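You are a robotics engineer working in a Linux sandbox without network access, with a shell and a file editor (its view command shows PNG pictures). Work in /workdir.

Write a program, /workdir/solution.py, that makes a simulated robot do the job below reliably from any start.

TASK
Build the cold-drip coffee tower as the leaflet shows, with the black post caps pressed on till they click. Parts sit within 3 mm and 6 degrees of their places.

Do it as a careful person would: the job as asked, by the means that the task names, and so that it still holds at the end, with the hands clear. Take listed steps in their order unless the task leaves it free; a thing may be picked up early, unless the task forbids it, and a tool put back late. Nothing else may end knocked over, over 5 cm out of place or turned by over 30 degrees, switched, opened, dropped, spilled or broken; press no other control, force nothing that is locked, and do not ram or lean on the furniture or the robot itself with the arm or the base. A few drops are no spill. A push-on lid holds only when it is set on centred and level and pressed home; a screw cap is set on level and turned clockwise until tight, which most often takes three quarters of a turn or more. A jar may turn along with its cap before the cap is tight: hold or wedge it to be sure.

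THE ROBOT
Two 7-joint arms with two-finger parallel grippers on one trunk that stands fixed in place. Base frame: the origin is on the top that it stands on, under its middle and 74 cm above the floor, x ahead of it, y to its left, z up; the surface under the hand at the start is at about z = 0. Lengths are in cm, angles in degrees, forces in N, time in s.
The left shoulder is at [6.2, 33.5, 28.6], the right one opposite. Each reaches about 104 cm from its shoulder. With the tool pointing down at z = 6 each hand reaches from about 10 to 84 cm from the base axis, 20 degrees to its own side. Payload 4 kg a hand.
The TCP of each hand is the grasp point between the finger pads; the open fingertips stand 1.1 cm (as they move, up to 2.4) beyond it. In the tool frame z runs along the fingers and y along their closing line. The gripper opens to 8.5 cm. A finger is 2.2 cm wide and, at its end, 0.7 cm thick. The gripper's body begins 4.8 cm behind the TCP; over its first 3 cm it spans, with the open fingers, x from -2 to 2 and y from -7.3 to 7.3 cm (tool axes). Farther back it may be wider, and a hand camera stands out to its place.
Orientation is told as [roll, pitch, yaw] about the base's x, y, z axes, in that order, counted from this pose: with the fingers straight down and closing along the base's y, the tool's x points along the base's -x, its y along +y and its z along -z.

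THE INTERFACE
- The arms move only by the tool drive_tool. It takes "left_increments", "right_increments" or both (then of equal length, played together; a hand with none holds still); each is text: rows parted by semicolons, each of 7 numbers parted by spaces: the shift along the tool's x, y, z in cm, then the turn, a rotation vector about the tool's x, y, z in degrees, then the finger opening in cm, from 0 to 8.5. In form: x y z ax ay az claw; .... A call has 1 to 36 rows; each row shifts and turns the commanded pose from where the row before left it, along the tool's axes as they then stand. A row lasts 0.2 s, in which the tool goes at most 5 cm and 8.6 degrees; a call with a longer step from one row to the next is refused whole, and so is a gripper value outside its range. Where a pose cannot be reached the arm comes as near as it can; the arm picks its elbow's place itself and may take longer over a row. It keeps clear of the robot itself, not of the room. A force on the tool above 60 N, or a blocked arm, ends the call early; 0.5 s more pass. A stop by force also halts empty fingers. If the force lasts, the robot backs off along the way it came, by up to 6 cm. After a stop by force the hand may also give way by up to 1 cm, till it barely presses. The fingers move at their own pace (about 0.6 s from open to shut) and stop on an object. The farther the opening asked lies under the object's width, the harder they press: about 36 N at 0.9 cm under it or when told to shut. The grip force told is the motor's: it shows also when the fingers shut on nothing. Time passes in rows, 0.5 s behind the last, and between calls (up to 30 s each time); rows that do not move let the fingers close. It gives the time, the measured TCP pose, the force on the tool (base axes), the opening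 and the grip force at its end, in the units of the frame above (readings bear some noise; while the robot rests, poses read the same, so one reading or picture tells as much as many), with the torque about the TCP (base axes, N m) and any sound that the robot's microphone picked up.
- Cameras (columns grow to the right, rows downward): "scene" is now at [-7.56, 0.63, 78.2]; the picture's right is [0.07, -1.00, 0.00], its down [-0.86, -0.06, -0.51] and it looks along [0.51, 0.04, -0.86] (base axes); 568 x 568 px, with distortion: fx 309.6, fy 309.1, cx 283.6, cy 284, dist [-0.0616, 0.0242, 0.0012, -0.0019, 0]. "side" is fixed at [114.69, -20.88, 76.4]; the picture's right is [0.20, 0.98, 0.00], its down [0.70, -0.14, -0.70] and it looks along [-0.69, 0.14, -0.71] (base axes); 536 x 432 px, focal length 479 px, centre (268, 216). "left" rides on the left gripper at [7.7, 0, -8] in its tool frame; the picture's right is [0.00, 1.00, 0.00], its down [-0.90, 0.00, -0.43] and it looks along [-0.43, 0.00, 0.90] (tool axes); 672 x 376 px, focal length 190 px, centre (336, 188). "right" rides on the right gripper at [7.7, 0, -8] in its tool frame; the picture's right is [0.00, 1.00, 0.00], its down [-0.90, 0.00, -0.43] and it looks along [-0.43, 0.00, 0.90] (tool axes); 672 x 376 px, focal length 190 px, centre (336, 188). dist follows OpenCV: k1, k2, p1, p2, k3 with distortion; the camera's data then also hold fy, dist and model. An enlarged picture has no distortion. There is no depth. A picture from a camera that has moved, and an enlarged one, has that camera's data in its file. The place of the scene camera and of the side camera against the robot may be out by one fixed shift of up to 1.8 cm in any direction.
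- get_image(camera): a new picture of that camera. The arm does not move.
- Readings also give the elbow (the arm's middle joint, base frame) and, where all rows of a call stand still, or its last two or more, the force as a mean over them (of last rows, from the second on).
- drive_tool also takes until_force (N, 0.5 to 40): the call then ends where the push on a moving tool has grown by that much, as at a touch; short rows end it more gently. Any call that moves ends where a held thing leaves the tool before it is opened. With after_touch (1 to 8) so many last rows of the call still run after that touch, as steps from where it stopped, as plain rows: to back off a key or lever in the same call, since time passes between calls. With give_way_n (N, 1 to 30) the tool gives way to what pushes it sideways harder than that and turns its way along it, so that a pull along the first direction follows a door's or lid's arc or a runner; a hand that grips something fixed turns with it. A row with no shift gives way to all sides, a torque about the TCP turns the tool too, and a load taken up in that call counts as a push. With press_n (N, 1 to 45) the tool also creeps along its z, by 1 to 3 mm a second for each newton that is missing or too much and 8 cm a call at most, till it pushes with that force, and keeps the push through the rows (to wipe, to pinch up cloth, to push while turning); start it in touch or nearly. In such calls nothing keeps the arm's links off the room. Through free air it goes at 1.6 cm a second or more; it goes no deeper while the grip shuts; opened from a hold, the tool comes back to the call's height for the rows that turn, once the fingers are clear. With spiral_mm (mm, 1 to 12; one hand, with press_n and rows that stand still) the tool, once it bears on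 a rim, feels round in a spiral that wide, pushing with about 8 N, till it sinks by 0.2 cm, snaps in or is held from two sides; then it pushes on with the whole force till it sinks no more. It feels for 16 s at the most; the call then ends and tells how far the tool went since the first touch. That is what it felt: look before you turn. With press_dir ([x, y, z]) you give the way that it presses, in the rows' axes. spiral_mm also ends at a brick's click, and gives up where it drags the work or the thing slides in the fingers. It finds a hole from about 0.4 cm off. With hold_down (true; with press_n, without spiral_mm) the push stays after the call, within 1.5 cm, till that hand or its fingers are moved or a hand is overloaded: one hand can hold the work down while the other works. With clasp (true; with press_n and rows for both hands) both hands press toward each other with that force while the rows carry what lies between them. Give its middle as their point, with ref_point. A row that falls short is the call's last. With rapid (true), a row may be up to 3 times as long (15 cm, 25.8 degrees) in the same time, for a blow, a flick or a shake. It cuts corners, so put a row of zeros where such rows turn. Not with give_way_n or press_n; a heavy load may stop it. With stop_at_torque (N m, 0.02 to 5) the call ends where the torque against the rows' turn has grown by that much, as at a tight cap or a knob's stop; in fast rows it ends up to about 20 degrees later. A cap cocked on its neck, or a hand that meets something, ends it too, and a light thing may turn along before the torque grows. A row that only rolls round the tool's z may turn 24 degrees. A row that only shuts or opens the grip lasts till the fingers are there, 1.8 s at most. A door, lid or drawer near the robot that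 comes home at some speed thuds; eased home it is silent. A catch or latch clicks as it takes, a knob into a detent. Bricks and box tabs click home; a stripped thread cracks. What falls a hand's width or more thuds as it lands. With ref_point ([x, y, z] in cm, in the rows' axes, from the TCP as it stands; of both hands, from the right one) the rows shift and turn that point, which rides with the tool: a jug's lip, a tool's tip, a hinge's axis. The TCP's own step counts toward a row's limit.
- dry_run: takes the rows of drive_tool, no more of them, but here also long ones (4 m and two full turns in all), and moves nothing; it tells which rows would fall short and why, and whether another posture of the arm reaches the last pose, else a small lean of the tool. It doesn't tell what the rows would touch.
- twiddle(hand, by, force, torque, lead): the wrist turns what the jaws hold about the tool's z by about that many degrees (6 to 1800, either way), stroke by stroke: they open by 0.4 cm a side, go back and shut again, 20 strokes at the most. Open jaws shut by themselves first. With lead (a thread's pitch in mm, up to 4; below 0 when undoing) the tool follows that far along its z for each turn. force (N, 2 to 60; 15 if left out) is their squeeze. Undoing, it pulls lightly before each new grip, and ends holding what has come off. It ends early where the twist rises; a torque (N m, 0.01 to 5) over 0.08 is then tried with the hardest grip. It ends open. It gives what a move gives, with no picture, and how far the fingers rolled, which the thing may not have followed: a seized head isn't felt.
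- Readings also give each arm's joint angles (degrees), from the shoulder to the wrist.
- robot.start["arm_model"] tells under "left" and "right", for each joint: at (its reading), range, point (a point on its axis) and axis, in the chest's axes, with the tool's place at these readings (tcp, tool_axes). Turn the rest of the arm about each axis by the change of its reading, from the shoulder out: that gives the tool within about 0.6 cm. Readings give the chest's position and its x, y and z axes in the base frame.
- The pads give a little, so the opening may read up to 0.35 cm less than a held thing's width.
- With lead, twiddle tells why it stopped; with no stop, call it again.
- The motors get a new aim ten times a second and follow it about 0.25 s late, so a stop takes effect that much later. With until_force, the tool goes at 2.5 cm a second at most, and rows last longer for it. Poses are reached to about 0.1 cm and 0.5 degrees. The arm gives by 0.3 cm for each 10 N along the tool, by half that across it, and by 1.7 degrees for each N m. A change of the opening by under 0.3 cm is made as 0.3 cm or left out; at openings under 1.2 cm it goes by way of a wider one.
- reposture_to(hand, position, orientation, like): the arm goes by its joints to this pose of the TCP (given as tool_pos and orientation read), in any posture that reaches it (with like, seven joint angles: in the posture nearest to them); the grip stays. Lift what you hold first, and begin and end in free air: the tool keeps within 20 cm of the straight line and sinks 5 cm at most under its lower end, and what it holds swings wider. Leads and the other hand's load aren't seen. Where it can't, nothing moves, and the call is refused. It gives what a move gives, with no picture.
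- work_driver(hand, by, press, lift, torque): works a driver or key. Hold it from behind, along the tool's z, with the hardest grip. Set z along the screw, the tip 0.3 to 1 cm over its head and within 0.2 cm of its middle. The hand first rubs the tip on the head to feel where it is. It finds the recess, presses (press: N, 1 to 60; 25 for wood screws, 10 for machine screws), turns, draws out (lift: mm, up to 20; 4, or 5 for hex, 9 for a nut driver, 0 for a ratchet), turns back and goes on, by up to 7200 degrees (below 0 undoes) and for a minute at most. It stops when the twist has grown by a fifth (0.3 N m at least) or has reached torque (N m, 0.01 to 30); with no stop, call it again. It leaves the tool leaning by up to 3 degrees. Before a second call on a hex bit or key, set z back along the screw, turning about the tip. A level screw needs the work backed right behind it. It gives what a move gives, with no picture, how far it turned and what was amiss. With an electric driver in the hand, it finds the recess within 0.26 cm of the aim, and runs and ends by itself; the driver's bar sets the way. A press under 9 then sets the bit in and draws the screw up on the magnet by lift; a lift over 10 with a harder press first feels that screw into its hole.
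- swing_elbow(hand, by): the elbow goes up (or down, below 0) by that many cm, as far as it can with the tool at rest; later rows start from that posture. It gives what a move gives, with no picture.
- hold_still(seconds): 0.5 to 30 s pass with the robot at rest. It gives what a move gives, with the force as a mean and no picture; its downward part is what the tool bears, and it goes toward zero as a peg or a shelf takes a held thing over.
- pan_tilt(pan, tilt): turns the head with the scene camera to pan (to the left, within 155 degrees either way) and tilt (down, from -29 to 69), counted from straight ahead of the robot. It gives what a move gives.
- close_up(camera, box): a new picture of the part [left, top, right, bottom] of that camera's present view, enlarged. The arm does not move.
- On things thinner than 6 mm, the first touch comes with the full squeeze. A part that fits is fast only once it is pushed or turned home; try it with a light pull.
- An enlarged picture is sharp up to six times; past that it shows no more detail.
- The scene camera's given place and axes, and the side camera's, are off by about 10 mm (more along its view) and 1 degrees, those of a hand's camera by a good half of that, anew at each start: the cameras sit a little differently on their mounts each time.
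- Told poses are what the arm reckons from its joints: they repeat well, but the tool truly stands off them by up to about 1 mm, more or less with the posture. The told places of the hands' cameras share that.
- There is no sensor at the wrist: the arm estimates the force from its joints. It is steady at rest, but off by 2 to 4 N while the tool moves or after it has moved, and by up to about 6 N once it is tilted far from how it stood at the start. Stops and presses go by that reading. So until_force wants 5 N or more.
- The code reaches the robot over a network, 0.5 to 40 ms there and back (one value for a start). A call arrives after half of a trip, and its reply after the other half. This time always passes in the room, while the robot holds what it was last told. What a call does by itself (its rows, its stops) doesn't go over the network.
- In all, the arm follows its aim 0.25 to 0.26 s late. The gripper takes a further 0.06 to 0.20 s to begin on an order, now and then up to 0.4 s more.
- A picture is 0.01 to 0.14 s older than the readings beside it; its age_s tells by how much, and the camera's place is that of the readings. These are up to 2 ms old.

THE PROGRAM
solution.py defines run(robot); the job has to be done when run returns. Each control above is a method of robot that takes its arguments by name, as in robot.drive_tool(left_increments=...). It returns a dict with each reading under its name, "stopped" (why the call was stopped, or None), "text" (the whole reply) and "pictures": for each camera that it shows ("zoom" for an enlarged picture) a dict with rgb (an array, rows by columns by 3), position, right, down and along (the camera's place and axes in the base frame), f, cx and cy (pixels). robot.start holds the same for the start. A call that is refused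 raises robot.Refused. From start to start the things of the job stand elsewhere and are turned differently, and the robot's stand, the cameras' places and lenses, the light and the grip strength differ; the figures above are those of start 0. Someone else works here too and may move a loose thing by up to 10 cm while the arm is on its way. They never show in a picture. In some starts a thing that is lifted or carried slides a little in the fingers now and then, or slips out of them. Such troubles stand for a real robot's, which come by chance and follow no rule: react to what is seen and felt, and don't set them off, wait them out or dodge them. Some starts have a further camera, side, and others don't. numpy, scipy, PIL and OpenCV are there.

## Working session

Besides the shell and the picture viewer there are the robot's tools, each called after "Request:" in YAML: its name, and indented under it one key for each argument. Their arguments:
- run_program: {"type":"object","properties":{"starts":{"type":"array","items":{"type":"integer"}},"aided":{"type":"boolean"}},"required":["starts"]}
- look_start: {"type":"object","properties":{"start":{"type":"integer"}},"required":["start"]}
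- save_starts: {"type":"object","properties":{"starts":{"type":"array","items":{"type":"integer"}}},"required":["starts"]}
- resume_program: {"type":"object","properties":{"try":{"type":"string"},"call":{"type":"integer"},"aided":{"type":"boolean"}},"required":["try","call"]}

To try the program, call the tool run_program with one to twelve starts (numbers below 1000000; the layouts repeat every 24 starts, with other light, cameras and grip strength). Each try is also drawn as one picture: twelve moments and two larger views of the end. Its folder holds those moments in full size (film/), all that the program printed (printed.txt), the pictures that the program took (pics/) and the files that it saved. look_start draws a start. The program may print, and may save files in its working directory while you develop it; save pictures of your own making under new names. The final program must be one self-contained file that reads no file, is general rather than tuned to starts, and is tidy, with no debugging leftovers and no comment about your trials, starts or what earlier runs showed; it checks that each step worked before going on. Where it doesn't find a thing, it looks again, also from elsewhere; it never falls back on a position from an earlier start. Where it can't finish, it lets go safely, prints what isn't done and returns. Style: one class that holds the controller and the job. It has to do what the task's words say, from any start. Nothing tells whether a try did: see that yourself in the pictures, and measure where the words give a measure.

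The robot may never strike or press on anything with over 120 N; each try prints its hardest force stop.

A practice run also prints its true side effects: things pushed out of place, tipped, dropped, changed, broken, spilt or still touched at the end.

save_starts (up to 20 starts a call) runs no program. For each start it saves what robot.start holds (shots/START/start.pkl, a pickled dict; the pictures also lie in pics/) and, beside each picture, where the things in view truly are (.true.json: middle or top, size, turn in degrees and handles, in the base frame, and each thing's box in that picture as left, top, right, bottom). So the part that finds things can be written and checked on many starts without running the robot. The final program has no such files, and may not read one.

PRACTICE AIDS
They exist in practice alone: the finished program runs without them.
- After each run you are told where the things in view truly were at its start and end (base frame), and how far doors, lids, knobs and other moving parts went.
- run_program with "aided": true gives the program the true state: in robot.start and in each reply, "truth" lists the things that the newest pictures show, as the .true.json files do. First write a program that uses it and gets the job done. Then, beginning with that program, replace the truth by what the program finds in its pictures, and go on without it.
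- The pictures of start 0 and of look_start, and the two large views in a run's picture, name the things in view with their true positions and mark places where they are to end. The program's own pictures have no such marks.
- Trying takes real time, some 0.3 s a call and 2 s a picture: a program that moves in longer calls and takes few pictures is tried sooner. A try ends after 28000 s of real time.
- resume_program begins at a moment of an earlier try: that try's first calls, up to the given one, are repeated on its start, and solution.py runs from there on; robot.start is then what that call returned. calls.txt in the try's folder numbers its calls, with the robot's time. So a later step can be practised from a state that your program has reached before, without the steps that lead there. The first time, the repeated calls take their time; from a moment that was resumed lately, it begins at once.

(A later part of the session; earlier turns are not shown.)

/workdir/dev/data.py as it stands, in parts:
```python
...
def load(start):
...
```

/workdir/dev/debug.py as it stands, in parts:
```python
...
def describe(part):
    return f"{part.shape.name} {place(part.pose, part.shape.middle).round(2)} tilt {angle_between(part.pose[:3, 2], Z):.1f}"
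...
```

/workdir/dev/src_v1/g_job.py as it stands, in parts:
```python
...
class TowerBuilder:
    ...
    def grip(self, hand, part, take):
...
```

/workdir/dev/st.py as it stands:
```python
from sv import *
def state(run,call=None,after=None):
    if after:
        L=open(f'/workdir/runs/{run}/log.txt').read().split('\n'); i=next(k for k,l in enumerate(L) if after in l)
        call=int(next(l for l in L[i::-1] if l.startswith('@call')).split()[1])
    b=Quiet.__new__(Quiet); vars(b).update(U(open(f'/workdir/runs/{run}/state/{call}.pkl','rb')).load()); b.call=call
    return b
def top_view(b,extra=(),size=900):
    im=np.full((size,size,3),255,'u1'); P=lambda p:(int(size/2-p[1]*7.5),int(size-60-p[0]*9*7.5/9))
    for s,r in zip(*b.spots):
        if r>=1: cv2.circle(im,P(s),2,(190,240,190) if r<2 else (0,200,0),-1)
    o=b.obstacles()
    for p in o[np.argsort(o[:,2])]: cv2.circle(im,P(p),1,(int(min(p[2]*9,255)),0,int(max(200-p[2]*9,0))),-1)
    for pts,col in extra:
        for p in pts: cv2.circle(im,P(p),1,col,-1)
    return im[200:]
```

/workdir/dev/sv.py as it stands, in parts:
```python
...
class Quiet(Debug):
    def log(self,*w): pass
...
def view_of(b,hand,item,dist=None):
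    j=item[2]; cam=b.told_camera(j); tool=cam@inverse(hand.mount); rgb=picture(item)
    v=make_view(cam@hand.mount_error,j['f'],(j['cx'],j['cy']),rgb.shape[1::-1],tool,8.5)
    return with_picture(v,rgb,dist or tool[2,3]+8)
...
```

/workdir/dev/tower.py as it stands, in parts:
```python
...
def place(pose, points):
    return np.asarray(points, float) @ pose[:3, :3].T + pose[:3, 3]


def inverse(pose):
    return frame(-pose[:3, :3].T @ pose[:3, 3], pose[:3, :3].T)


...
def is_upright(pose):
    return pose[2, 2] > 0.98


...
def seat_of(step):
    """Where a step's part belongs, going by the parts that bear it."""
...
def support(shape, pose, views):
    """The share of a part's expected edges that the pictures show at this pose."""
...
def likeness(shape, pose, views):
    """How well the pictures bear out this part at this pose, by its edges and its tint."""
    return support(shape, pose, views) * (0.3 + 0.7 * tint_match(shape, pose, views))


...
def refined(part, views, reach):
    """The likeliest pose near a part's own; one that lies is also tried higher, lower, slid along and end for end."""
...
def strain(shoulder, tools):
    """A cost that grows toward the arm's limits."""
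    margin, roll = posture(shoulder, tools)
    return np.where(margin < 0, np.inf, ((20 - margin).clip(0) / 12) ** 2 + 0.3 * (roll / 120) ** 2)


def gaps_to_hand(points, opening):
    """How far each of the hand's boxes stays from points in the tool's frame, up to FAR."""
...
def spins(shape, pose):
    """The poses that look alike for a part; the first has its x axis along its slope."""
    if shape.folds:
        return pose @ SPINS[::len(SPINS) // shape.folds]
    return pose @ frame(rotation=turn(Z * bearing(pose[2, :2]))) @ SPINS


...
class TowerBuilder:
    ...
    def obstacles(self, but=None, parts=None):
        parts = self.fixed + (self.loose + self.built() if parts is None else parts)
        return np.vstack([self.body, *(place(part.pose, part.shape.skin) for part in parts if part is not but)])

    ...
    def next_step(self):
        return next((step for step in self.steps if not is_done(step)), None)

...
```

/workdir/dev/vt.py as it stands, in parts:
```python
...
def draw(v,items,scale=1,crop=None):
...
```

Request:
run_program:
  starts: [2,6,9,13,15,16,19]
  aided: true

```text
start 2: the program ran to its end; ended at 1712 s after 1441 calls; force stops 0; side effects: none; picture: runs/024_start2/film.png
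truly, at the start (base frame, cm): coffee tower base middle [46.4, 3.7, 1.3], turned 66.0 degrees; walnut post middle [44.5, -36.0, 7.8], turned 90.0 degrees; brass post middle [38.0, -33.3, 6.6], turned 90.0 degrees; walnut post middle [44.5, -30.5, 7.8], turned 90.0 degrees; brass post middle [38.0, -27.8, 6.6], turned 90.0 degrees; walnut post middle [44.5, -25.0, 7.8], turned 90.0 degrees; brass post middle [38.0, -22.3, 6.6], turned 90.0 degrees; walnut shelf middle [56.8, -30.9, 2.5], turned 90.0 degrees; maple shelf middle [54.2, -20.5, 2.5], turned 150.0 degrees; coffee carafe middle [57.6, 23.6, 5.2], turned 118.0 degrees; brewing cup middle [45.6, 34.5, 5.0], turned 89.0 degrees; steel filter middle [36.9, 14.5, 1.4], turned 178.0 degrees; brass dripper middle [46.8, 27.8, 3.2], turned -76.0 degrees; water funnel middle [51.5, 54.2, 4.4], turned -117.0 degrees; funnel lid middle [62.5, 49.2, 2.1], turned 133.0 degrees; post cap middle [45.0, -19.0, 2.3], turned 0.0 degrees
truly, at the end (base frame, cm): coffee tower base middle [46.4, 3.7, 1.3], turned 66.0 degrees; walnut post middle [40.3, 6.4, 7.5], turned 164.0 degrees; brass post middle [47.1, -2.9, 18.7], turned 136.0 degrees; walnut post middle [51.7, 7.5, 7.5], turned 135.0 degrees; brass post middle [42.2, -31.8, 2.2], turned 54.0 degrees; walnut post middle [47.1, -2.9, 7.5], turned 75.0 degrees; brass post middle [40.4, 6.4, 18.7], turned 75.0 degrees; walnut shelf middle [46.6, 2.0, 12.2], turned -174.0 degrees; maple shelf middle [54.2, -20.5, 2.5], turned 150.0 degrees; coffee carafe middle [46.4, 3.8, 6.2], turned 96.0 degrees; brewing cup middle [46.4, 3.7, 14.9], turned 43.0 degrees; steel filter middle [46.5, 3.8, 16.7], turned 138.0 degrees; brass dripper middle [46.8, 27.8, 3.2], turned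 -76.0 degrees; water funnel middle [51.5, 54.2, 4.4], turned -117.0 degrees; funnel lid middle [62.5, 49.2, 2.1], turned 133.0 degrees; post cap middle [45.0, -19.0, 2.3], turned 0.0 degrees
Setback at the carafe: practice drop
Setback at the steel filter: the steel filter cannot be seated from this grip
Setback at the steel filter: the steel filter cannot be seated from this grip
Setback at the brass post: practice drop
Setback at the brass post: the brass post has been moved
Setback at the brass post: the brass post has been moved
Setback at the brass post: the brass post has been moved
Setback at the brass post: the fingers find no room at the brass post
Setback at the brass post: the brass post has gone from its place
Setback at the brass post: the fingers did not close on the brass post
Setback at the brass post: the brass post has been moved
Setback at the brass post: the fingers find no room at the brass post
Setback at the brass post: the brass post has been moved
Setback at the brass post: the brass post has gone from its place
Not built in: brass post, maple shelf, post cap, post cap, post cap, brass dripper, water funnel, funnel lid
built 9 real 4182 s

start 6: the program ran to its end; ended at 1913 s after 1679 calls; force stops 0; side effects: drip lid on the floor; picture: runs/024_start6/film.png
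truly, at the start (base frame, cm): coffee tower base middle [46.4, -4.4, 1.3], turned 90.0 degrees; walnut post middle [44.5, -46.0, 7.8], turned 90.0 degrees; brass post middle [38.0, -43.3, 6.6], turned 90.0 degrees; walnut post middle [44.5, -40.5, 7.8], turned 90.0 degrees; brass post middle [38.0, -37.8, 6.6], turned 90.0 degrees; walnut post middle [44.5, -35.0, 7.8], turned 90.0 degrees; brass post middle [38.0, -32.3, 6.6], turned 90.0 degrees; walnut shelf middle [56.8, -40.9, 2.5], turned 90.0 degrees; maple shelf middle [54.2, -30.5, 2.5], turned 150.0 degrees; coffee carafe middle [37.5, 9.0, 4.5], turned 179.0 degrees; brewing cup middle [48.3, 25.1, 5.0], turned 85.0 degrees; steel filter middle [58.4, 8.5, 4.2], turned -50.0 degrees; brass dripper middle [59.8, 0.3, 2.0], turned 13.0 degrees; water funnel middle [47.4, 44.4, 2.9], turned 172.0 degrees; funnel lid middle [61.2, 35.8, 2.8], turned -35.0 degrees; post cap middle [45.0, -29.0, 2.3], turned 0.0 degrees
truly, at the end (base frame, cm): coffee tower base middle [46.4, -4.4, 1.3], turned 90.0 degrees; walnut post middle [49.8, 1.3, 7.5], turned -1.0 degrees; brass post middle [49.8, 1.3, 18.7], turned -165.0 degrees; walnut post middle [39.8, -4.4, 7.5], turned 179.0 degrees; brass post middle [39.8, -4.4, 18.7], turned -164.0 degrees; walnut post middle [49.7, -10.1, 7.5], turned 90.0 degrees; brass post middle [49.7, -10.2, 18.7], turned 120.0 degrees; walnut shelf middle [44.8, -4.4, 12.2], turned 90.0 degrees; maple shelf middle [47.2, -2.9, 23.2], turned -31.0 degrees; coffee carafe middle [46.4, -4.3, 6.2], turned 179.0 degrees; brewing cup middle [46.4, -4.4, 14.9], turned 56.0 degrees; steel filter middle [46.4, -4.4, 16.7], turned -53.0 degrees; brass dripper middle [46.4, -4.4, 23.3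], turned 109.0 degrees; water funnel middle [46.4, -4.3, 28.4], turned 173.0 degrees; funnel lid middle [1.0, 177.7, -72.4], turned 18.0 degrees; post cap middle [39.8, -4.4, 24.8], turned 15.0 degrees
Setback at the walnut post: practice drop
Setback at the maple shelf: practice drop
Setback at the post cap: practice drop
Setback at the brass dripper: the brass dripper has been moved
Setback at the brass dripper: practice drop
Setback at the water funnel: practice drop
Setback at the funnel lid: practice drop
Setback at the funnel lid: no funnel lid is in sight and reach
Setback at the funnel lid: no funnel lid is in sight and reach
Setback at the funnel lid: no funnel lid is in sight and reach
Setback at the funnel lid: the funnel lid has gone from its place
Setback at the funnel lid: the funnel lid has gone from its place
Setback at the funnel lid: the funnel lid has gone from its place
Setback at the funnel lid: no funnel lid is in sight and reach
Setback at the funnel lid: no funnel lid is in sight and reach
Setback at the funnel lid: no funnel lid is in sight and reach
Not built in: funnel lid
built 16 real 4786 s

start 9: the program ran to its end; ended at 1923 s after 1599 calls; force stops 0; side effects: none; picture: runs/024_start9/film.png
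truly, at the start (base frame, cm): coffee tower base middle [44.8, -7.2, 1.3], turned 94.0 degrees; walnut post middle [44.9, -47.0, 7.8], turned 92.0 degrees; brass post middle [38.3, -44.6, 6.6], turned 92.0 degrees; walnut post middle [44.7, -41.6, 7.8], turned 92.0 degrees; brass post middle [38.1, -39.1, 6.6], turned 92.0 degrees; walnut post middle [44.5, -36.1, 7.8], turned 92.0 degrees; brass post middle [37.9, -33.6, 6.6], turned 92.0 degrees; walnut shelf middle [57.0, -41.6, 2.5], turned 92.0 degrees; maple shelf middle [54.0, -31.3, 2.5], turned 152.0 degrees; coffee carafe middle [41.5, 18.2, 5.2], turned 6.0 degrees; brewing cup middle [48.3, 27.8, 5.0], turned 93.0 degrees; steel filter middle [56.0, 8.5, 3.6], turned -28.0 degrees; brass dripper middle [53.4, 28.3, 2.6], turned 77.0 degrees; water funnel middle [65.9, 20.2, 5.6], turned -76.0 degrees; funnel lid middle [64.2, 36.7, 2.8], turned 72.0 degrees; post cap middle [44.8, -30.0, 2.3], turned 2.0 degrees
truly, at the end (base frame, cm): coffee tower base middle [44.8, -7.2, 1.3], turned 94.0 degrees; walnut post middle [38.2, -7.6, 7.5], turned -162.0 degrees; brass post middle [47.7, -1.2, 18.7], turned -103.0 degrees; walnut post middle [48.5, -12.6, 7.5], turned 157.0 degrees; brass post middle [38.2, -7.6, 18.7], turned -179.0 degrees; walnut post middle [47.7, -1.2, 7.5], turned 155.0 degrees; brass post middle [48.5, -12.6, 18.7], turned 106.0 degrees; walnut shelf middle [43.2, -7.3, 12.2], turned 94.0 degrees; maple shelf middle [43.2, -7.2, 23.2], turned -86.0 degrees; coffee carafe middle [44.7, -7.1, 6.2], turned -8.0 degrees; brewing cup middle [44.8, -7.2, 14.9], turned 65.0 degrees; steel filter middle [44.8, -7.3, 16.7], turned -41.0 degrees; brass dripper middle [44.7, -7.1,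 23.3], turned 157.0 degrees; water funnel middle [44.7, -7.1, 28.4], turned -90.0 degrees; funnel lid middle [44.8, -7.2, 33.6], turned -4.0 degrees; post cap middle [38.2, -7.6, 24.8], turned -13.0 degrees
Setback at the walnut post: practice drop
Setback at the walnut shelf: the walnut shelf is not in the fingers
Setback at the walnut shelf: stopped in row 10 (right hand): the held thing left the tool; the commanded pose is now the measured one
Setback at the walnut shelf: the walnut shelf is not in the fingers
Setback at the brewing cup: practice drop
Setback at the brass post: practice drop
Setback at the maple shelf: practice drop
Setback at the maple shelf: stopped in row 18 (right hand): the held thing left the tool; the commanded pose is now the measured one
Setback at the maple shelf: the brass post is not where it was
Setback at the brass post: the maple shelf did not stay where it was put
Setback at the post cap: practice drop
The tower is built.
built 17 real 4623 s

start 13: the program ran to its end; ended at 1121 s after 956 calls; force stops 0; side effects: none; picture: runs/024_start13/film.png
truly, at the start (base frame, cm): coffee tower base middle [45.8, -8.4, 1.3], turned 85.0 degrees; walnut post middle [44.5, -46.0, 7.8], turned 90.0 degrees; brass post middle [38.0, -43.3, 6.6], turned 90.0 degrees; walnut post middle [44.5, -40.5, 7.8], turned 90.0 degrees; brass post middle [38.0, -37.8, 6.6], turned 90.0 degrees; walnut post middle [44.5, -35.0, 7.8], turned 90.0 degrees; brass post middle [38.0, -32.3, 6.6], turned 90.0 degrees; walnut shelf middle [56.8, -40.9, 2.5], turned 90.0 degrees; maple shelf middle [54.2, -30.5, 2.5], turned 150.0 degrees; coffee carafe middle [41.4, 17.8, 5.2], turned 180.0 degrees; brewing cup middle [48.1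, 27.1, 5.0], turned 92.0 degrees; steel filter middle [37.3, 7.7, 3.6], turned -4.0 degrees; brass dripper middle [57.1, 22.8, 3.2], turned 172.0 degrees; water funnel middle [64.6, 26.8, 5.6], turned 113.0 degrees; funnel lid middle [48.9, 42.3, 1.8], turned -55.0 degrees; post cap middle [45.0, -29.0, 2.3], turned 0.0 degrees
truly, at the end (base frame, cm): coffee tower base middle [45.8, -8.4, 1.3], turned 85.0 degrees; walnut post middle [39.2, -7.7, 7.5], turned -150.0 degrees; brass post middle [48.5, -14.4, 18.7], turned 135.0 degrees; walnut post middle [48.5, -14.4, 7.5], turned -150.0 degrees; brass post middle [49.6, -3.0, 18.7], turned -165.0 degrees; walnut post middle [49.6, -3.0, 7.5], turned 135.0 degrees; brass post middle [39.2, -7.7, 18.7], turned 135.0 degrees; walnut shelf middle [44.1, -8.2, 12.2], turned 84.0 degrees; maple shelf middle [46.5, -9.9, 23.2], turned -156.0 degrees; coffee carafe middle [45.8, -8.4, 6.2], turned 149.0 degrees; brewing cup middle [45.9, -8.3, 14.9], turned 61.0 degrees; steel filter middle [45.9, -8.3, 16.7], turned -65.0 degrees; brass dripper middle [45.8, -8.4, 23.3], turned 142.0 degrees; water funnel middle [45.8, -8.4, 28.4], turned 126.0 degrees; funnel lid middle [45.8, -8.4, 33.6], turned 176.0 degrees; post cap middle [49.6, -3.0, 24.8], turned 0.0 degrees
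Setback at the maple shelf: the maple shelf is not in the fingers
Setback at the post cap: the post cap has been moved
Setback at the post cap: practice drop
Setback at the water funnel: practice drop
The tower is built.
built 17 real 2858 s

start 15: the program ran to its end; ended at 684 s after 658 calls; force stops 0; side effects: none; picture: runs/024_start15/film.png
truly, at the start (base frame, cm): coffee tower base middle [42.8, -6.2, 1.3], turned 86.0 degrees; walnut post middle [45.4, -46.2, 7.8], turned 92.0 degrees; brass post middle [38.8, -43.8, 6.6], turned 92.0 degrees; walnut post middle [45.2, -40.7, 7.8], turned 92.0 degrees; brass post middle [38.6, -38.3, 6.6], turned 92.0 degrees; walnut post middle [45.0, -35.3, 7.8], turned 92.0 degrees; brass post middle [38.5, -32.8, 6.6], turned 92.0 degrees; walnut shelf middle [57.6, -40.7, 2.5], turned 92.0 degrees; maple shelf middle [54.6, -30.5, 2.5], turned 152.0 degrees; coffee carafe middle [39.2, 15.4, 5.2], turned 99.0 degrees; brewing cup middle [46.1, 25.8, 5.0], turned 96.0 degrees; steel filter middle [56.3, 15.3, 4.8], turned 23.0 degrees; brass dripper middle [56.0, 22.4, 3.2], turned 5.0 degrees; water funnel middle [43.5, 46.2, 2.9], turned 5.0 degrees; funnel lid middle [57.2, 38.6, 2.8], turned 176.0 degrees; post cap middle [45.3, -29.2, 2.3], turned 2.0 degrees
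truly, at the end (base frame, cm): coffee tower base middle [42.8, -6.2, 1.3], turned 86.0 degrees; walnut post middle [42.4, -42.9, 2.2], turned -109.0 degrees; brass post middle [38.8, -43.8, 6.6], turned 92.0 degrees; walnut post middle [36.2, -5.7, 7.5], turned -159.0 degrees; brass post middle [38.6, -38.3, 6.6], turned 92.0 degrees; walnut post middle [45.6, -12.1, 7.5], turned 125.0 degrees; brass post middle [38.4, -32.8, 6.6], turned 92.0 degrees; walnut shelf middle [57.6, -40.8, 2.5], turned 92.0 degrees; maple shelf middle [54.6, -30.5, 2.5], turned 152.0 degrees; coffee carafe middle [42.7, -6.1, 6.2], turned 84.0 degrees; brewing cup middle [46.1, 25.8, 5.0], turned 96.0 degrees; steel filter middle [56.3, 15.3, 4.8], turned 23.0 degrees; brass dripper middle [56.0, 22.4, 3.2], turned 5.0 degrees; water funnel middle [43.5, 46.2, 2.9], turned 5.0 degrees; funnel lid middle [57.2, 38.6, 2.8], turned 176.0 degrees; post cap middle [44.0, -29.0, 2.3], turned 9.0 degrees
Setback at the walnut post: practice drop
Setback at the walnut post: no walnut post is in sight and reach
Setback at the walnut post: the walnut post cannot be set down from this grip
Setback at the walnut post: the walnut post cannot be set down from this grip
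Setback at the walnut post: the walnut post cannot be seated from this grip
Setback at the walnut post: the walnut post cannot be set down from this grip
Setback at the walnut post: the walnut post cannot be seated from this grip
Setback at the walnut post: the walnut post cannot be set down from this grip
Setback at the walnut post: the walnut post cannot be seated from this grip
Setback at the walnut post: the walnut post cannot be set down from this grip
Setback at the walnut post: the walnut post cannot be seated from this grip
Setback at the end: the walnut post cannot be set down from this grip
Not built in: walnut post, walnut shelf, brewing cup, steel filter, brass post, brass post, brass post, maple shelf, post cap, post cap, post cap, brass dripper, water funnel, funnel lid
built 3 real 2219 s

start 16: the program ran to its end; ended at 1791 s after 1495 calls; force stops 0; side effects: none; picture: runs/024_start16/film.png
truly, at the start (base frame, cm): coffee tower base middle [45.3, -5.1, 1.3], turned 92.0 degrees; walnut post middle [44.5, -46.0, 7.8], turned 90.0 degrees; brass post middle [38.0, -43.3, 6.6], turned 90.0 degrees; walnut post middle [44.5, -40.5, 7.8], turned 90.0 degrees; brass post middle [38.0, -37.8, 6.6], turned 90.0 degrees; walnut post middle [44.5, -35.0, 7.8], turned 90.0 degrees; brass post middle [38.0, -32.3, 6.6], turned 90.0 degrees; walnut shelf middle [56.8, -40.9, 2.5], turned 90.0 degrees; maple shelf middle [54.2, -30.5, 2.5], turned 150.0 degrees; coffee carafe middle [41.9, 9.7, 4.6], turned 170.0 degrees; brewing cup middle [47.0, 25.5, 5.0], turned 90.0 degrees; steel filter middle [52.8, 12.4, 4.8], turned -153.0 degrees; brass dripper middle [38.6, 20.6, 3.2], turned 49.0 degrees; water funnel middle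 [45.5, 42.5, 4.4], turned -57.0 degrees; funnel lid middle [63.7, 39.2, 2.4], turned 171.0 degrees; post cap middle [45.0, -29.0, 2.3], turned 0.0 degrees
truly, at the end (base frame, cm): coffee tower base middle [45.4, -5.1, 1.3], turned 92.0 degrees; walnut post middle [38.8, -5.3, 7.5], turned -165.0 degrees; brass post middle [38.8, -5.3, 18.7], turned 180.0 degrees; walnut post middle [48.8, -10.7, 7.5], turned 180.0 degrees; brass post middle [48.9, -10.7, 18.7], turned -179.0 degrees; walnut post middle [48.5, 0.7, 7.5], turned 120.0 degrees; brass post middle [48.5, 0.8, 18.7], turned 119.0 degrees; walnut shelf middle [46.3, -6.5, 12.2], turned -148.0 degrees; maple shelf middle [46.2, -6.4, 23.2], turned -148.0 degrees; coffee carafe middle [45.2, -5.0, 6.2], turned 81.0 degrees; brewing cup middle [45.4, -5.1, 14.9], turned -53.0 degrees; steel filter middle [45.5, -5.0, 16.7], turned 150.0 degrees; brass dripper middle [38.7, 20.6, 3.2], turned 49.0 degrees; water funnel middle [45.5, 42.5, 4.4], turned -57.0 degrees; funnel lid middle [63.7, 39.3, 2.4], turned 171.0 degrees; post cap middle [48.5, 0.8, 24.8], turned 60.0 degrees
Setback at the carafe: practice drop
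Setback at the walnut shelf: practice drop
Setback at the brewing cup: practice drop
Setback at the brewing cup: the left hand falls short
Setback at the steel filter: practice drop
Setback at the post cap: practice drop
Setback at the post cap: the post cap is not in the fingers
Setback at the post cap: no post cap is in sight and reach
Setback at the post cap: no post cap is in sight and reach
Setback at the post cap: no post cap is in sight and reach
Setback at the post cap: no post cap is in sight and reach
Setback at the post cap: no post cap is in sight and reach
Setback at the post cap: no post cap is in sight and reach
Setback at the post cap: no post cap is in sight and reach
Setback at the post cap: no post cap is in sight and reach
Not built in: post cap, brass dripper, water funnel, funnel lid
built 13 real 4616 s

start 19: the program ran to its end; ended at 690 s after 655 calls; force stops 0; side effects: none; picture: runs/024_start19/film.png
truly, at the start (base frame, cm): coffee tower base middle [45.4, -2.0, 1.3], turned 101.0 degrees; walnut post middle [44.8, -45.9, 7.8], turned 94.0 degrees; brass post middle [38.1, -43.7, 6.6], turned 94.0 degrees; walnut post middle [44.4, -40.5, 7.8], turned 94.0 degrees; brass post middle [37.8, -38.2, 6.6], turned 94.0 degrees; walnut post middle [44.1, -35.0, 7.8], turned 94.0 degrees; brass post middle [37.4, -32.7, 6.6], turned 94.0 degrees; walnut shelf middle [56.8, -40.1, 2.5], turned 94.0 degrees; maple shelf middle [53.5, -29.9, 2.5], turned 154.0 degrees; coffee carafe middle [46.2, 15.1, 5.2], turned -130.0 degrees; brewing cup middle [48.7, 25.6, 5.0], turned 90.0 degrees; steel filter middle [55.5, 13.9, 4.8], turned 58.0 degrees; brass dripper middle [57.8, 28.6, 3.2], turned -166.0 degrees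; water funnel middle [68.6, 36.2, 4.4], turned -107.0 degrees; funnel lid middle [53.0, 38.9, 2.5], turned 7.0 degrees; post cap middle [44.2, -28.9, 2.3], turned 4.0 degrees
truly, at the end (base frame, cm): coffee tower base middle [45.4, -2.0, 1.3], turned 101.0 degrees; walnut post middle [40.4, 42.8, 1.0], turned -74.0 degrees; brass post middle [38.1, -43.7, 6.6], turned 94.0 degrees; walnut post middle [39.0, -3.3, 7.5], turned -161.0 degrees; brass post middle [37.8, -38.2, 6.6], turned 94.0 degrees; walnut post middle [49.8, -7.0, 7.5], turned 109.0 degrees; brass post middle [37.4, -32.7, 6.6], turned 94.0 degrees; walnut shelf middle [56.8, -40.1, 2.5], turned 94.0 degrees; maple shelf middle [53.5, -29.9, 2.5], turned 154.0 degrees; coffee carafe middle [45.4, -1.9, 6.2], turned -142.0 degrees; brewing cup middle [48.7, 25.6, 5.0], turned 90.0 degrees; steel filter middle [55.5, 13.9, 4.8], turned 58.0 degrees; brass dripper middle [57.8, 28.6, 3.2], turned -166.0 degrees; water funnel middle [68.6, 36.2, 4.4], turned -107.0 degrees; funnel lid middle [53.0, 38.9, 2.5], turned 7.0 degrees; post cap middle [43.7, -29.9, 2.3], turned 5.0 degrees
Setback at the walnut post: practice drop
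Setback at the walnut post: no walnut post is in sight and reach
Setback at the walnut post: the walnut post cannot be set down from this grip
Setback at the walnut post: the walnut post cannot be set down from this grip
Setback at the walnut post: the walnut post cannot be seated from this grip
Setback at the walnut post: the walnut post cannot be set down from this grip
Setback at the walnut post: the walnut post cannot be seated from this grip
Setback at the walnut post: the walnut post cannot be set down from this grip
Setback at the walnut post: the walnut post cannot be seated from this grip
Setback at the walnut post: the walnut post cannot be set down from this grip
Setback at the walnut post: the walnut post cannot be seated from this grip
Setback at the end: the walnut post cannot be set down from this grip
Not built in: walnut post, walnut shelf, brewing cup, steel filter, brass post, brass post, brass post, maple shelf, post cap, post cap, post cap, brass dripper, water funnel, funnel lid
built 3 real 2033 s
```

```bash
cd /workdir; for r in 024_start15 024_start19; do echo "== $r"; n=$(grep -n "DROP" runs/$r/log.txt | head -1 | cut -d: -f1); sed -n "$n,\$p" runs/$r/log.txt | grep -v "settle\|confirm\|TRUE\|^base\|funnel lid\|^stock" | head -32 | cut -c1-170; done
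```

```text
== 024_start15
DROP walnut post [ 47. -33.  27.] width 0.0
SETBACK practice drop 178.7
@call 130 troubled True real 604
lacking walnut post
   S  post cap [ 44.04 -29.04   2.24] tilt 1.0 score 0.75 merit 0.75 rival 0.24
   S  water funnel [43.46 46.04  2.95] tilt 90.1 score 0.61 merit 0.55 rival 0.23
   S  walnut post [ 49.38 -31.33   2.2 ] tilt 90.5 score 0.53 merit 0.48 rival 0.21
   relocate 0.72 tint 0.97 [ 0.06  0.17 -0.01]
   check carafe [0.01 0.2  0.08] tilt 0.2
@call 195 troubled False real 1197
walnut post, right hand, t 239.5 [43.6, 40.7, 13.9, 77.0, -10.3, 63.3, 7.9]
   relocate 0.77 tint 0.85 [-0.03 -0.   -0.04]
   walnut post [ 45.3  -40.76   7.79] tilt 0.2 cost 0.2 grip 0.0 pitch 0 lean 0
   grip 2.01 41.4 [-0.9, -3.5, 1.1] [ 0.02 -0.06  0.04]
   held 0.65 w 2.01 foot [ 0.05 -0.07 -0.02] turn [-0.6  0.3 -0. ]
   bearer base [42.79 -6.18  1.31] tilt 0.1 0.78 moved [0.05 0.1  0.02]
   held 0.68 w 2.01 foot [-0.01  0.09 -0.03] turn [ 0.  0. -0.]
   held 0.66 w 2.01 foot [-0.01 -0.    0.05] turn [ 0.  -0.1  0. ]
   touch at [0.04 0.03 0.  ] [2.6, -2.2, 3.5] lean 1
   relocate 0.82 tint 0.91 [-0.02 -0.03 -0.03]
   check walnut post [ 0.02 -0.   -0.02] tilt 0.2
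@call 229 troubled False real 1269
walnut post, right hand, t 291.5 [53.2, 6.9, 13.5, 119.5, -1.9, 53.8, 5.7]
   relocate 0.80 tint 0.85 [ 0.02  0.04 -0.02]
   walnut post [ 45.13 -35.23   7.77] tilt 0.2 cost 0.0 grip 0.0 pitch 0 lean 0
   grip 1.95 41.8 [-1.4, -2.8, 1.4] [-0.02  0.02  0.01]
   held 0.69 w 1.95 foot [ 0.04  0.03 -0.01] turn [-0.1  0.2  0. ]
   bearer base [42.81 -6.19  1.31] tilt 0.3 0.70 moved [ 0.02 -0.01 -0.01]
   held 0.64 w 1.95 foot [-0.05  0.06  0.01] turn [-0.2 -0.   0. ]
   held 0.64 w 1.95 foot [-0.02 -0.01 -0.01] turn [-0.1  0.   0. ]
   touch at [-0.01  0.03  0.02] [2.8, -2.5, 0.8] lean 0
   relocate 0.79 tint 0.93 [ 0.02 -0.02 -0.08]
== 024_start19
DROP carafe [45. -2. 11.] width 4.4
   touch at [0.03 0.   0.8 ] [1.7, -2.2, 0.1] lean 0
   held 0.69 w 4.4 foot [-0.05  0.03  0.82] turn [0.  0.1 0. ]
   relocate 0.69 tint 0.98 [-0.01  0.03  0.08]
   check carafe [-0.04  0.03  0.05] tilt 0.1
@call 112 troubled False real 507
walnut post, right hand, t 151.4 [-0.2, 11.4, 20.3, 80.6, -3.6, 88.9, 4.1]
   relocate 0.80 tint 0.91 [-0.   -0.02 -0.01]
   walnut post [ 44.82 -45.96   7.86] tilt 0.1 cost 0.1 grip 0.0 pitch 0 lean 0
   grip 2.0 38.9 [-0.1, -1.0, 2.2] [-0.   -0.07 -0.08]
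   held 0.64 w 2.0 foot [ 0.04 -0.02  0.02] turn [-0.4  0.2  0. ]
DROP walnut post [ 46. -18.  27.] width 0.0
SETBACK practice drop 179.2
@call 130 troubled True real 541
lacking walnut post
   S  post cap [ 38.23 -27.52   2.22] tilt 1.6 score 0.62 merit 0.62 rival 0.24
   S  post cap [ 43.66 -29.86   2.21] tilt 1.8 score 0.59 merit 0.59 rival 0.24
   S  walnut post [ 41.8  -26.73   2.23] tilt 89.9 score 0.43 merit 0.39 rival 0.22
   relocate 0.69 tint 0.98 [ 0.07  0.03 -0.  ]
   check carafe [0.02 0.06 0.05] tilt 0.0
@call 195 troubled False real 1111
walnut post, right hand, t 241.2 [44.0, 23.4, 8.1, 109.0, -4.5, 47.7, 4.8]
   relocate 0.78 tint 0.86 [ 0.01 -0.   -0.05]
   walnut post [ 44.47 -40.46   7.76] tilt 0.2 cost 0.2 grip 0.0 pitch 0 lean 0
   grip 2.0 38.2 [0.7, -1.0, 1.0] [ 0.02  0.07 -0.03]
   held 0.64 w 2.0 foot [0.02 0.03 0.22] turn [-0.  -0.2  0. ]
   bearer base [45.42 -1.98  1.32] tilt 0.2 0.69 moved [ 0.09 -0.    0.02]
   held 0.65 w 2.0 foot [-0.04  0.02 -0.02] turn [0.1 0.  0. ]
   held 0.66 w 2.0 foot [-0.01 -0.03 -0.01] turn [-0.   0.1 -0. ]
   touch at [0.05 0.06 0.06] [-0.7, -1.8, 4.4] lean 1
   relocate 0.79 tint 0.96 [-0.01 -0.04 -0.1 ]
   check walnut post [ 0.04  0.02 -0.03] tilt 0.1
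```

```bash
cd /workdir; for r in 024_start15 024_start19; do echo "== $r"; n=$(grep -n "^drag\|no walnut post is" runs/$r/log.txt | head -1 | cut -d: -f1); sed -n "$((n-3)),\$p" runs/$r/log.txt | grep -v "settle\|confirm\|TRUE\|^base\|funnel\|^stock\|check\|relocate\|post cap" | head -19 | cut -c1-150; done
```

```text
== 024_start15
@call 259 troubled False real 1316
drag walnut post [ 49.41 -31.27   2.28] tilt 89.9 [-1.2  3.8  0. ] lean 0
SETBACK no walnut post is in sight and reach 348.3
@call 268 troubled True real 1346
lacking walnut post
   S  walnut post [ 48.41 -27.83   2.17] tilt 90.2 score 0.54 merit 0.49 rival 0.21
@call 343 troubled False real 1781
shift to walnut post [24.   28.5   2.19] tilt 90.0
walnut post, right hand, t 422.0 [20.7, 14.4, -8.6, 114.4, 3.0, 51.4, -3.4]
   walnut post [ 48.43 -27.87   2.24] tilt 89.4 cost 21.7 grip 13.6 pitch 60 lean 29
   grip 1.95 41.4 [1.4, -4.4, 1.2] [0.02 0.03 0.09]
   held 0.47 w 1.95 foot [-0.01 -0.09  0.03] turn [-0.  -0.2  0. ]
SETBACK the walnut post cannot be set down from this grip 445.0
@call 358 troubled True real 1811
SETBACK the walnut post cannot be set down from this grip 449.6
@call 360 troubled True real 1818
@call 430 troubled False real 1898
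SETBACK the walnut post cannot be seated from this grip 491.5
@call 430 troubled True real 1898
== 024_start19
@call 251 troubled False real 1218
drag walnut post [ 41.8  -26.71   2.29] tilt 89.4 [-3.7  1.6  0. ] lean 0
SETBACK no walnut post is in sight and reach 344.5
@call 260 troubled True real 1249
lacking walnut post
   S  walnut post [ 38.15 -25.18   2.18] tilt 89.8 score 0.49 merit 0.44 rival 0.24
@call 335 troubled False real 1579
shift to walnut post [30.5  29.    2.19] tilt 90.0
walnut post, left hand, t 418.0 [6.7, 11.3, 29.0, 81.5, -5.2, 88.3, 6.0]
   walnut post [ 38.03 -25.11   2.28] tilt 89.7 cost 25.2 grip 16.2 pitch 105 lean 15
   grip 1.93 38.8 [1.1, -1.8, 0.0] [ 0.05 -0.05  0.07]
   held 0.46 w 1.93 foot [-0.07  0.04 -0.05] turn [ 0.  -0.  -0.4]
SETBACK the walnut post cannot be set down from this grip 449.8
@call 352 troubled True real 1613
SETBACK the walnut post cannot be set down from this grip 462.2
@call 355 troubled True real 1628
@call 425 troubled False real 1711
SETBACK the walnut post cannot be seated from this grip 502.7
@call 425 troubled True real 1711
```

```bash
cd /workdir; r=024_start2; grep -B9 -A7 "filter cannot be seated" runs/$r/log.txt | grep -v "settle\|confirm\|TRUE\|^base\|funnel\|^stock\|check\|@call" | head -24 | cut -c1-150; echo; n=$(grep -n "DROP brass" runs/$r/log.txt | head -1 | cut -d: -f1); sed -n "$n,\$p" runs/$r/log.txt | grep -v "settle\|TRUE\|^base\|funnel\|^stock\|check\|@call\|lacking" | grep -v "relocate 0.[678]" | head -44 | cut -c1-200
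```

```text
steel filter, left hand, t 490.6 [28.4, 16.1, -8.3, 98.3, 2.6, 65.8, 2.3]
   relocate 0.74 tint 0.99 [ 0.27 -0.06  0.2 ]
   steel filter [25.43 39.31  3.63] tilt 0.2 cost 3.0 grip 1.2 pitch 15 lean 15
   grip 1.28 29.0 [0.4, -0.2, 1.5] [-0.03  0.    0.06]
   held 0.67 w 1.28 foot [ 0.01 -0.05 -0.  ] turn [-0.3  0.4  0.2]
SETBACK the steel filter cannot be seated from this grip 504.1
   relocate 0.56 tint 1.00 [-0.15  0.05 -0.01]
SETBACK the steel filter cannot be seated from this grip 540.4
   held 0.67 w 1.28 foot [-0.   -0.03 -0.  ] turn [ 0.   0.3 -0. ]
   set down steel filter [37.96 40.02  4.84] tilt 0.2 [-0.5, -0.2, 2.2]
   relocate 0.76 tint 0.99 [0.02 0.01 0.02]
   S  steel filter [37.96 40.05  4.84] tilt 0.2 score 0.67 merit 0.67 rival 0.26

DROP brass post [ 41. -24.  21.] width 0.0
SETBACK practice drop 725.3
   S  brass post [ 42.11 -31.58   2.29] tilt 89.7 score 0.37 merit 0.33 rival 0.28
brass post, right hand, t 792.6 [-1.0, 11.2, 19.5, 80.9, -3.5, 88.8, 3.7]
   brass post [ 38.02 -33.09   6.57] tilt 0.2 cost 0.0 grip 0.0 pitch 0 lean 0
   confirm 0.70 [-0.01  0.02 -0.  ]
   confirm 0.68 [-0.03  0.01 -0.  ]
   grip 2.0 28.6 [0.0, -1.0, -1.1] [ 0.02 -0.    0.01]
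   held 0.40 w 2.0 foot [ 0.01 -0.12  0.  ] turn [0.3 0.1 0. ]
   bearer walnut shelf [46.36  3.85 12.25] tilt 0.4 0.51 moved [ 0.04  0.02 -0.02]
   held 0.66 w 2.0 foot [0.06 0.02 0.06] turn [-1.1  0.1  0. ]
   held 0.69 w 2.0 foot [ 0.01  0.02 -0.05] turn [-0.2 -0.2  0. ]
   touch at [-0.    0.06 -0.  ] [0.2, 0.7, -1.7] lean 1
shift to brass post [37.5  41.5   7.15] tilt 0.0
brass post, right hand, t 832.8 [32.6, 14.3, -3.1, 88.3, 0.6, 77.6, 3.7]
   relocate 0.46 tint 0.97 [ 8.04 -5.91 -1.19]
   brass post [ 40.6  -30.43   1.67] tilt 84.2 cost 12.3 grip 6.2 pitch 60 lean 28
   confirm 0.23 [-0.03 -0.03  0.02]
SETBACK the brass post has been moved 851.1
   S  brass post [ 42.1  -31.6    2.28] tilt 89.2 score 0.42 merit 0.37 rival 0.23
shift to brass post [37.5  41.5   7.15] tilt 0.0
brass post, right hand, t 928.4 [40.4, 14.6, 5.5, 91.5, -1.5, 73.8, 2.1]
   relocate 0.48 tint 0.98 [ 8.24 -5.98 -0.06]
   brass post [ 40.76 -30.52   2.13] tilt 90.2 cost 23.5 grip 7.4 pitch 75 lean 15
   confirm 0.19 [-0.02 -0.03 -0.01]
SETBACK the brass post has been moved 944.3
   S BAD brass post [ 68.68 -44.83   0.89] tilt 90.2 score 0.44 merit 0.39 rival 0.35 [([47.1, -2.9, 18.7], 0), ([42.2, -31.8, 2.2], 90), ([40.4, 6.4, 18.7], 0)]
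brass post, right hand, t 1027.5 [31.1, 14.8, -6.4, 91.6, 1.4, 73.4, -1.2]
   relocate 0.59 tint 0.75 [ 0.35 -1.34  0.91]
   brass post [ 69.   -46.13   1.19] tilt 96.1 cost 15.3 grip 7.4 pitch 75 lean 21
   confirm 0.07 [ 0.01 -0.01 -0.  ]
SETBACK the brass post has been moved 1044.0
   S BAD brass post [ 17.49 -52.8    0.74] tilt 90.1 score 0.33 merit 0.26 rival 0.24 [([47.1, -2.9, 18.7], 0), ([42.2, -31.8, 2.2], 90), ([40.4, 6.4, 18.7], 0)]
shift to brass post [37.   38.    2.19] tilt 90.0
brass post, right hand, t 1125.0 [33.3, 14.9, -4.1, 91.2, 1.2, 73.7, -1.4]
SETBACK the fingers find no room at the brass post 1135.1
   S BAD brass post [68.12 20.12  5.73] tilt 6.3 score 0.41 merit 0.41 rival 0.27 [([47.1, -2.9, 18.7], 0), ([42.2, -31.8, 2.2], 90), ([40.4, 6.4, 18.7], 0)]
brass post, left hand, t 1211.1 [10.7, 12.2, 35.1, 81.1, -7.0, 89.2, 8.1]
   relocate 0.19 tint 0.14 [-1.86 -0.85  0.04]
SETBACK the brass post has gone from its place 1219.7
   S BAD brass post [68.72 31.69  0.79] tilt 90.6 score 0.41 merit 0.37 rival 0.36 [([47.1, -2.9, 18.7], 0), ([42.2, -31.8, 2.2], 90), ([40.4, 6.4, 18.7], 0)]
brass post, left hand, t 1301.6 [-7.4, 11.1, 11.2, 80.6, -2.1, 88.4, 2.5]
   brass post [68.93 35.86  1.26] tilt 90.0 cost 13.7 grip 7.6 pitch 60 lean 30
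   confirm 0.55 [ 0.07  0.   -0.02]
```

```bash
cd /workdir; ls runs/024_start2/dbg | grep -n brasspost | tail -42 | tr '\n' ' '; cat dev/m.py
```

```text
158:158_near_brasspost.jpg 159:159_near_brasspost.jpg 162:162_check_brasspost.jpg 163:163_check_brasspost.jpg 164:164_check_brasspost.jpg 165:165_check_brasspost.jpg 166:166_near_brasspost.jpg 167:167_near_brasspost.jpg 170:170_check_brasspost.jpg 171:171_check_brasspost.jpg 172:172_check_brasspost.jpg 173:173_check_brasspost.jpg 174:174_near_brasspost.jpg 175:175_near_brasspost.jpg 176:176_confirm_brasspost.jpg 177:177_confirm_brasspost.jpg 180:180_check_brasspost.jpg 181:181_check_brasspost.jpg 182:182_check_brasspost.jpg 183:183_check_brasspost.jpg 184:184_near_brasspost.jpg 185:185_near_brasspost.jpg 186:186_confirm_brasspost.jpg 189:189_check_brasspost.jpg 190:190_check_brasspost.jpg 191:191_check_brasspost.jpg 192:192_check_brasspost.jpg 193:193_near_brasspost.jpg 196:196_check_brasspost.jpg 197:197_check_brasspost.jpg 198:198_check_brasspost.jpg 199:199_check_brasspost.jpg 200:200_near_brasspost.jpg 201:201_near_brasspost.jpg 202:202_confirm_brasspost.jpg 203:203_confirm_brasspost.jpg 206:206_check_brasspost.jpg 207:207_check_brasspost.jpg 208:208_check_brasspost.jpg 209:209_check_brasspost.jpg 210:210_near_brasspost.jpg 211:211_near_brasspost.jpg import sys,cv2,numpy as np
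cols=int(sys.argv[1]); sc=float(sys.argv[2]); ims=[]
for f in sys.argv[3:]:
    im=cv2.imread(f); im=cv2.resize(im,(int(672*sc),int(672*sc*im.shape[0]/im.shape[1])),interpolation=cv2.INTER_AREA)
    cv2.putText(im,f.split('/')[-3][-7:]+' '+f.split('/')[-1][:-4],(3,12),0,0.42,(0,255,255),1); ims.append(im)
h=max(i.shape[0] for i in ims); ims=[np.pad(i,((0,h-i.shape[0]),(0,0),(0,0))) for i in ims]
while len(ims)%cols: ims.append(ims[0]*0)
cv2.imwrite('/workdir/pics/m1.png',np.vstack([np.hstack(ims[i:i+cols]) for i in range(0,len(ims),cols)]))
```

```bash
cd /workdir; D=runs/024_start2/dbg; ls $D | grep "near_brass\|confirm_brass" | head -22 | tr '\n' ' '; F=$(ls $D/*near_brass* $D/*confirm_brass* | sort | sed -n '13,18p'); python3 dev/m.py 3 0.55 $F $D/174_* $D/176_* $D/184_*
```

```text
100_near_brasspost.jpg 101_near_brasspost.jpg 102_confirm_brasspost.jpg 103_confirm_brasspost.jpg 111_near_brasspost.jpg 112_near_brasspost.jpg 113_confirm_brasspost.jpg 114_confirm_brasspost.jpg 120_near_brasspost.jpg 121_near_brasspost.jpg 122_confirm_brasspost.jpg 123_confirm_brasspost.jpg 131_near_brasspost.jpg 132_near_brasspost.jpg 133_confirm_brasspost.jpg 140_near_brasspost.jpg 141_near_brasspost.jpg 142_confirm_brasspost.jpg 149_near_brasspost.jpg 150_near_brasspost.jpg 151_confirm_brasspost.jpg 158_near_brasspost.jpg 
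```

View /workdir/pics/m1.png

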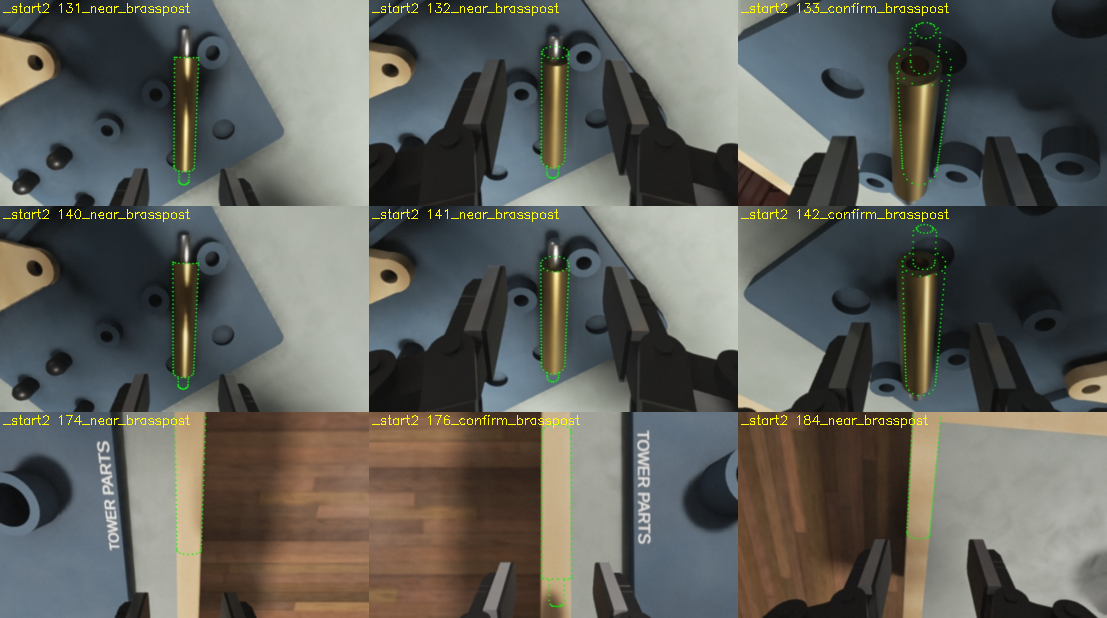

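```bash
cd /workdir/dev; cat >> st.py <<'E'
def near_views(run,b,hand,t0,n=2,dist=20):
    """the first n single pictures after robot time t0"""
    calls=[l.split() for l in open(f'/workdir/runs/{run}/calls.txt')]; out=[]
    k=0
    fs=sorted(glob.glob(f'/workdir/runs/{run}/pics/*_zoom.json'),key=lambda f:int(os.path.basename(f).split('_')[0]))
    times=[float(c[1]) for c in calls if c[-1]=='close_up']
    for f,t in zip(fs,times):
        if t>t0 and len(out)<n:
            v=view_of(b,hand,('one',[f],json.load(open(f))),dist); out.append(v)
    return out
E
cat > g15.py <<'E'
from st import *
run='024_start2'; b=state(run,after='right hand, t 832.8'); hand=b.hands[1]; V=near_views(run,b,hand,832.8)
for v in V: v.opening=4
part=[p for p in b.loose if p.shape is BRASS_POST and not is_upright(p.pose)][0]; s=BRASS_POST
def show(tag,q): print(tag,describe(Record(shape=s,pose=q)),q[:3,2].round(2),[round(float(support(s,q,[v])),2) for v in V],round(likeness(s,q,V),2))
show('survey',part.pose); q=fit(s,part.pose,V,(0.4,0.4,0.3,3,3,3),0.4); show('fit',q); r=refined(part,V,2); show('refined',r)
ims=[draw(v,[(s,x)]) for x in (q,r) for v in V]
cv2.imwrite('/workdir/pics/m1.png',np.hstack([i[:,230:470] for i in ims])[...,::-1])
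print([v.eye.round(1) for v in V])
E
python3 g15.py
```

```text
survey brass post [ 42.11 -31.58   2.29] tilt 89.7 [ 0.81 -0.59  0.01] [0.24, 0.35] 0.3
fit brass post [ 42.2  -31.6    2.14] tilt 90.1 [ 0.8 -0.6 -0. ] [0.37, 0.51] 0.45
refined brass post [ 40.6  -30.43   1.67] tilt 84.2 [-0.8   0.59  0.1 ] [0.46, 0.42] 0.45
[array([ 47. , -34.6,  20.1]), array([ 55.2, -40.5,  20.1])]
```

View /workdir/pics/m1.png

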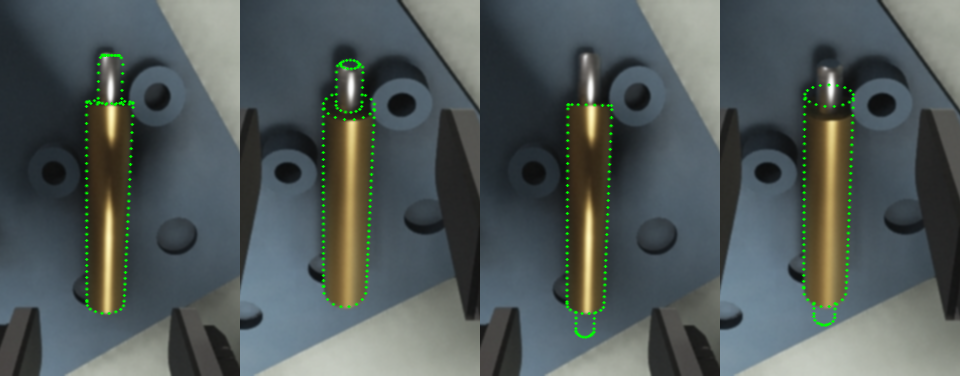

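```bash
cd /workdir; r=024_start16; grep -B6 "falls short" runs/$r/log.txt | grep -v "^left\|^right\|^chest\|^head" | cut -c1-200; grep "out of reach" runs/$r/log.txt | cut -c1-200; grep -A8 "^short" runs/$r/log.txt | grep "short\|joint" | cut -c1-150; n=$(grep -n "DROP post cap" runs/$r/log.txt | head -1 | cut -d: -f1); sed -n "$n,\$p" runs/$r/log.txt | grep -v "settle\|TRUE\|^base\|funnel\|^stock\|check\|@call\|lacking\|confirm" | grep -v "relocate 0.[678]" | head -30 | cut -c1-200; cd dev; cat > g16.py <<'E'
from st import *
b=state('024_start2',after='filter cannot be seated'); call=b.call
L=[int(l.split()[1]) for l in open('/workdir/runs/024_start2/log.txt') if l.startswith('@call')]; b=state('024_start2',L[L.index(call)+1])
h=b.hands[0]; step=b.next_step(); obs=b.obstacles()
for name,tool in (('nominal',h.grip.tool),('held',inverse(h.held))):
    tools=spins(FILTER,seat_of(step))@tool
    print(name,[(round(float(strain(h.shoulder,t)),1),gaps_to_hand(place(inverse(t),obs),h.grip.opening).round(2).tolist(),gaps_to_hand(place(inverse(t),obs),h.grip.width-.1).round(2).tolist()[:2]) for t in tools[::8]],h.grip.opening)
E
python3 g16.py
```

```text
SETBACK the left hand falls short 654.5
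short [51.8 14.   4.4] [ 1.  -6.3 -0.2] t: 654.5
left_joint angles: [-13.6, 79.6, -20.5, 58.8, -33.9, 94.0, 138.4]
DROP post cap [ 40. -25.  30.] width 0.0
SETBACK practice drop 1221.8
   S  post cap [ 31.33 -22.81   0.84] tilt 87.6 score 0.57 merit 0.51 rival 0.25
shift to post cap [56.  18.5  2.1] tilt 90.0
post cap, left hand, t 1248.7 [-0.9, 11.3, 19.7, 80.9, -3.8, 88.6, 4.3]
   post cap [ 31.4  -22.74   0.81] tilt 90.9 cost 12.6 grip 9.6 pitch 105 lean 14
   met at [-0.06 -0.01 -0.91] [-1.8, 1.4, 3.1]
   grip 1.29 38.6 [1.5, 1.3, 5.7] [ 0.13 -0.16 -1.19]
stopped: stopped in row 1 (left hand): the held thing left the tool; the commanded pose is now the measured one
SETBACK the post cap is not in the fingers 1295.8
   S  post cap [ 25.48 -21.55   0.92] tilt 77.8 score 0.55 merit 0.50 rival 0.37
SETBACK no post cap is in sight and reach 1330.8
   S  post cap [ 25.41 -21.58   0.87] tilt 92.6 score 0.64 merit 0.58 rival 0.31
SETBACK no post cap is in sight and reach 1390.6
   S  post cap [ 25.46 -21.59   0.88] tilt 90.7 score 0.68 merit 0.61 rival 0.28
SETBACK no post cap is in sight and reach 1451.5
   S  post cap [ 25.47 -21.56   0.82] tilt 87.4 score 0.52 merit 0.47 rival 0.29
SETBACK no post cap is in sight and reach 1515.7
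   S  post cap [ 25.48 -21.57   0.94] tilt 89.8 score 0.69 merit 0.62 rival 0.26
SETBACK no post cap is in sight and reach 1578.0
   S  post cap [ 25.42 -21.57   0.81] tilt 91.1 score 0.62 merit 0.56 rival 0.31
SETBACK no post cap is in sight and reach 1636.1
   S  post cap [ 25.47 -21.6    0.83] tilt 88.1 score 0.59 merit 0.54 rival 0.32
SETBACK no post cap is in sight and reach 1700.9
   S  post cap [ 25.46 -21.57   0.93] tilt 90.2 score 0.69 merit 0.62 rival 0.33
SETBACK no post cap is in sight and reach 1760.5
nominal [(0.2, [0.15, 0.64, 3.95, 4.0, 4.0, 4.0], [0.94, 0.68]), (0.2, [0.16, 0.64, 3.95, 4.0, 4.0, 4.0], [0.92, 0.67]), (0.0, [0.18, 0.65, 3.95, 4.0, 4.0, 4.0], [0.92, 0.68])] 3.25
held [(0.0, [0.05, 0.64, 3.87, 4.0, 4.0, 4.0], [0.87, 0.63]), (0.2, [0.06, 0.65, 3.86, 4.0, 4.0, 4.0], [0.9, 0.62]), (0.3, [0.03, 0.63, 3.86, 4.0, 4.0, 4.0], [0.88, 0.6])] 3.25
```

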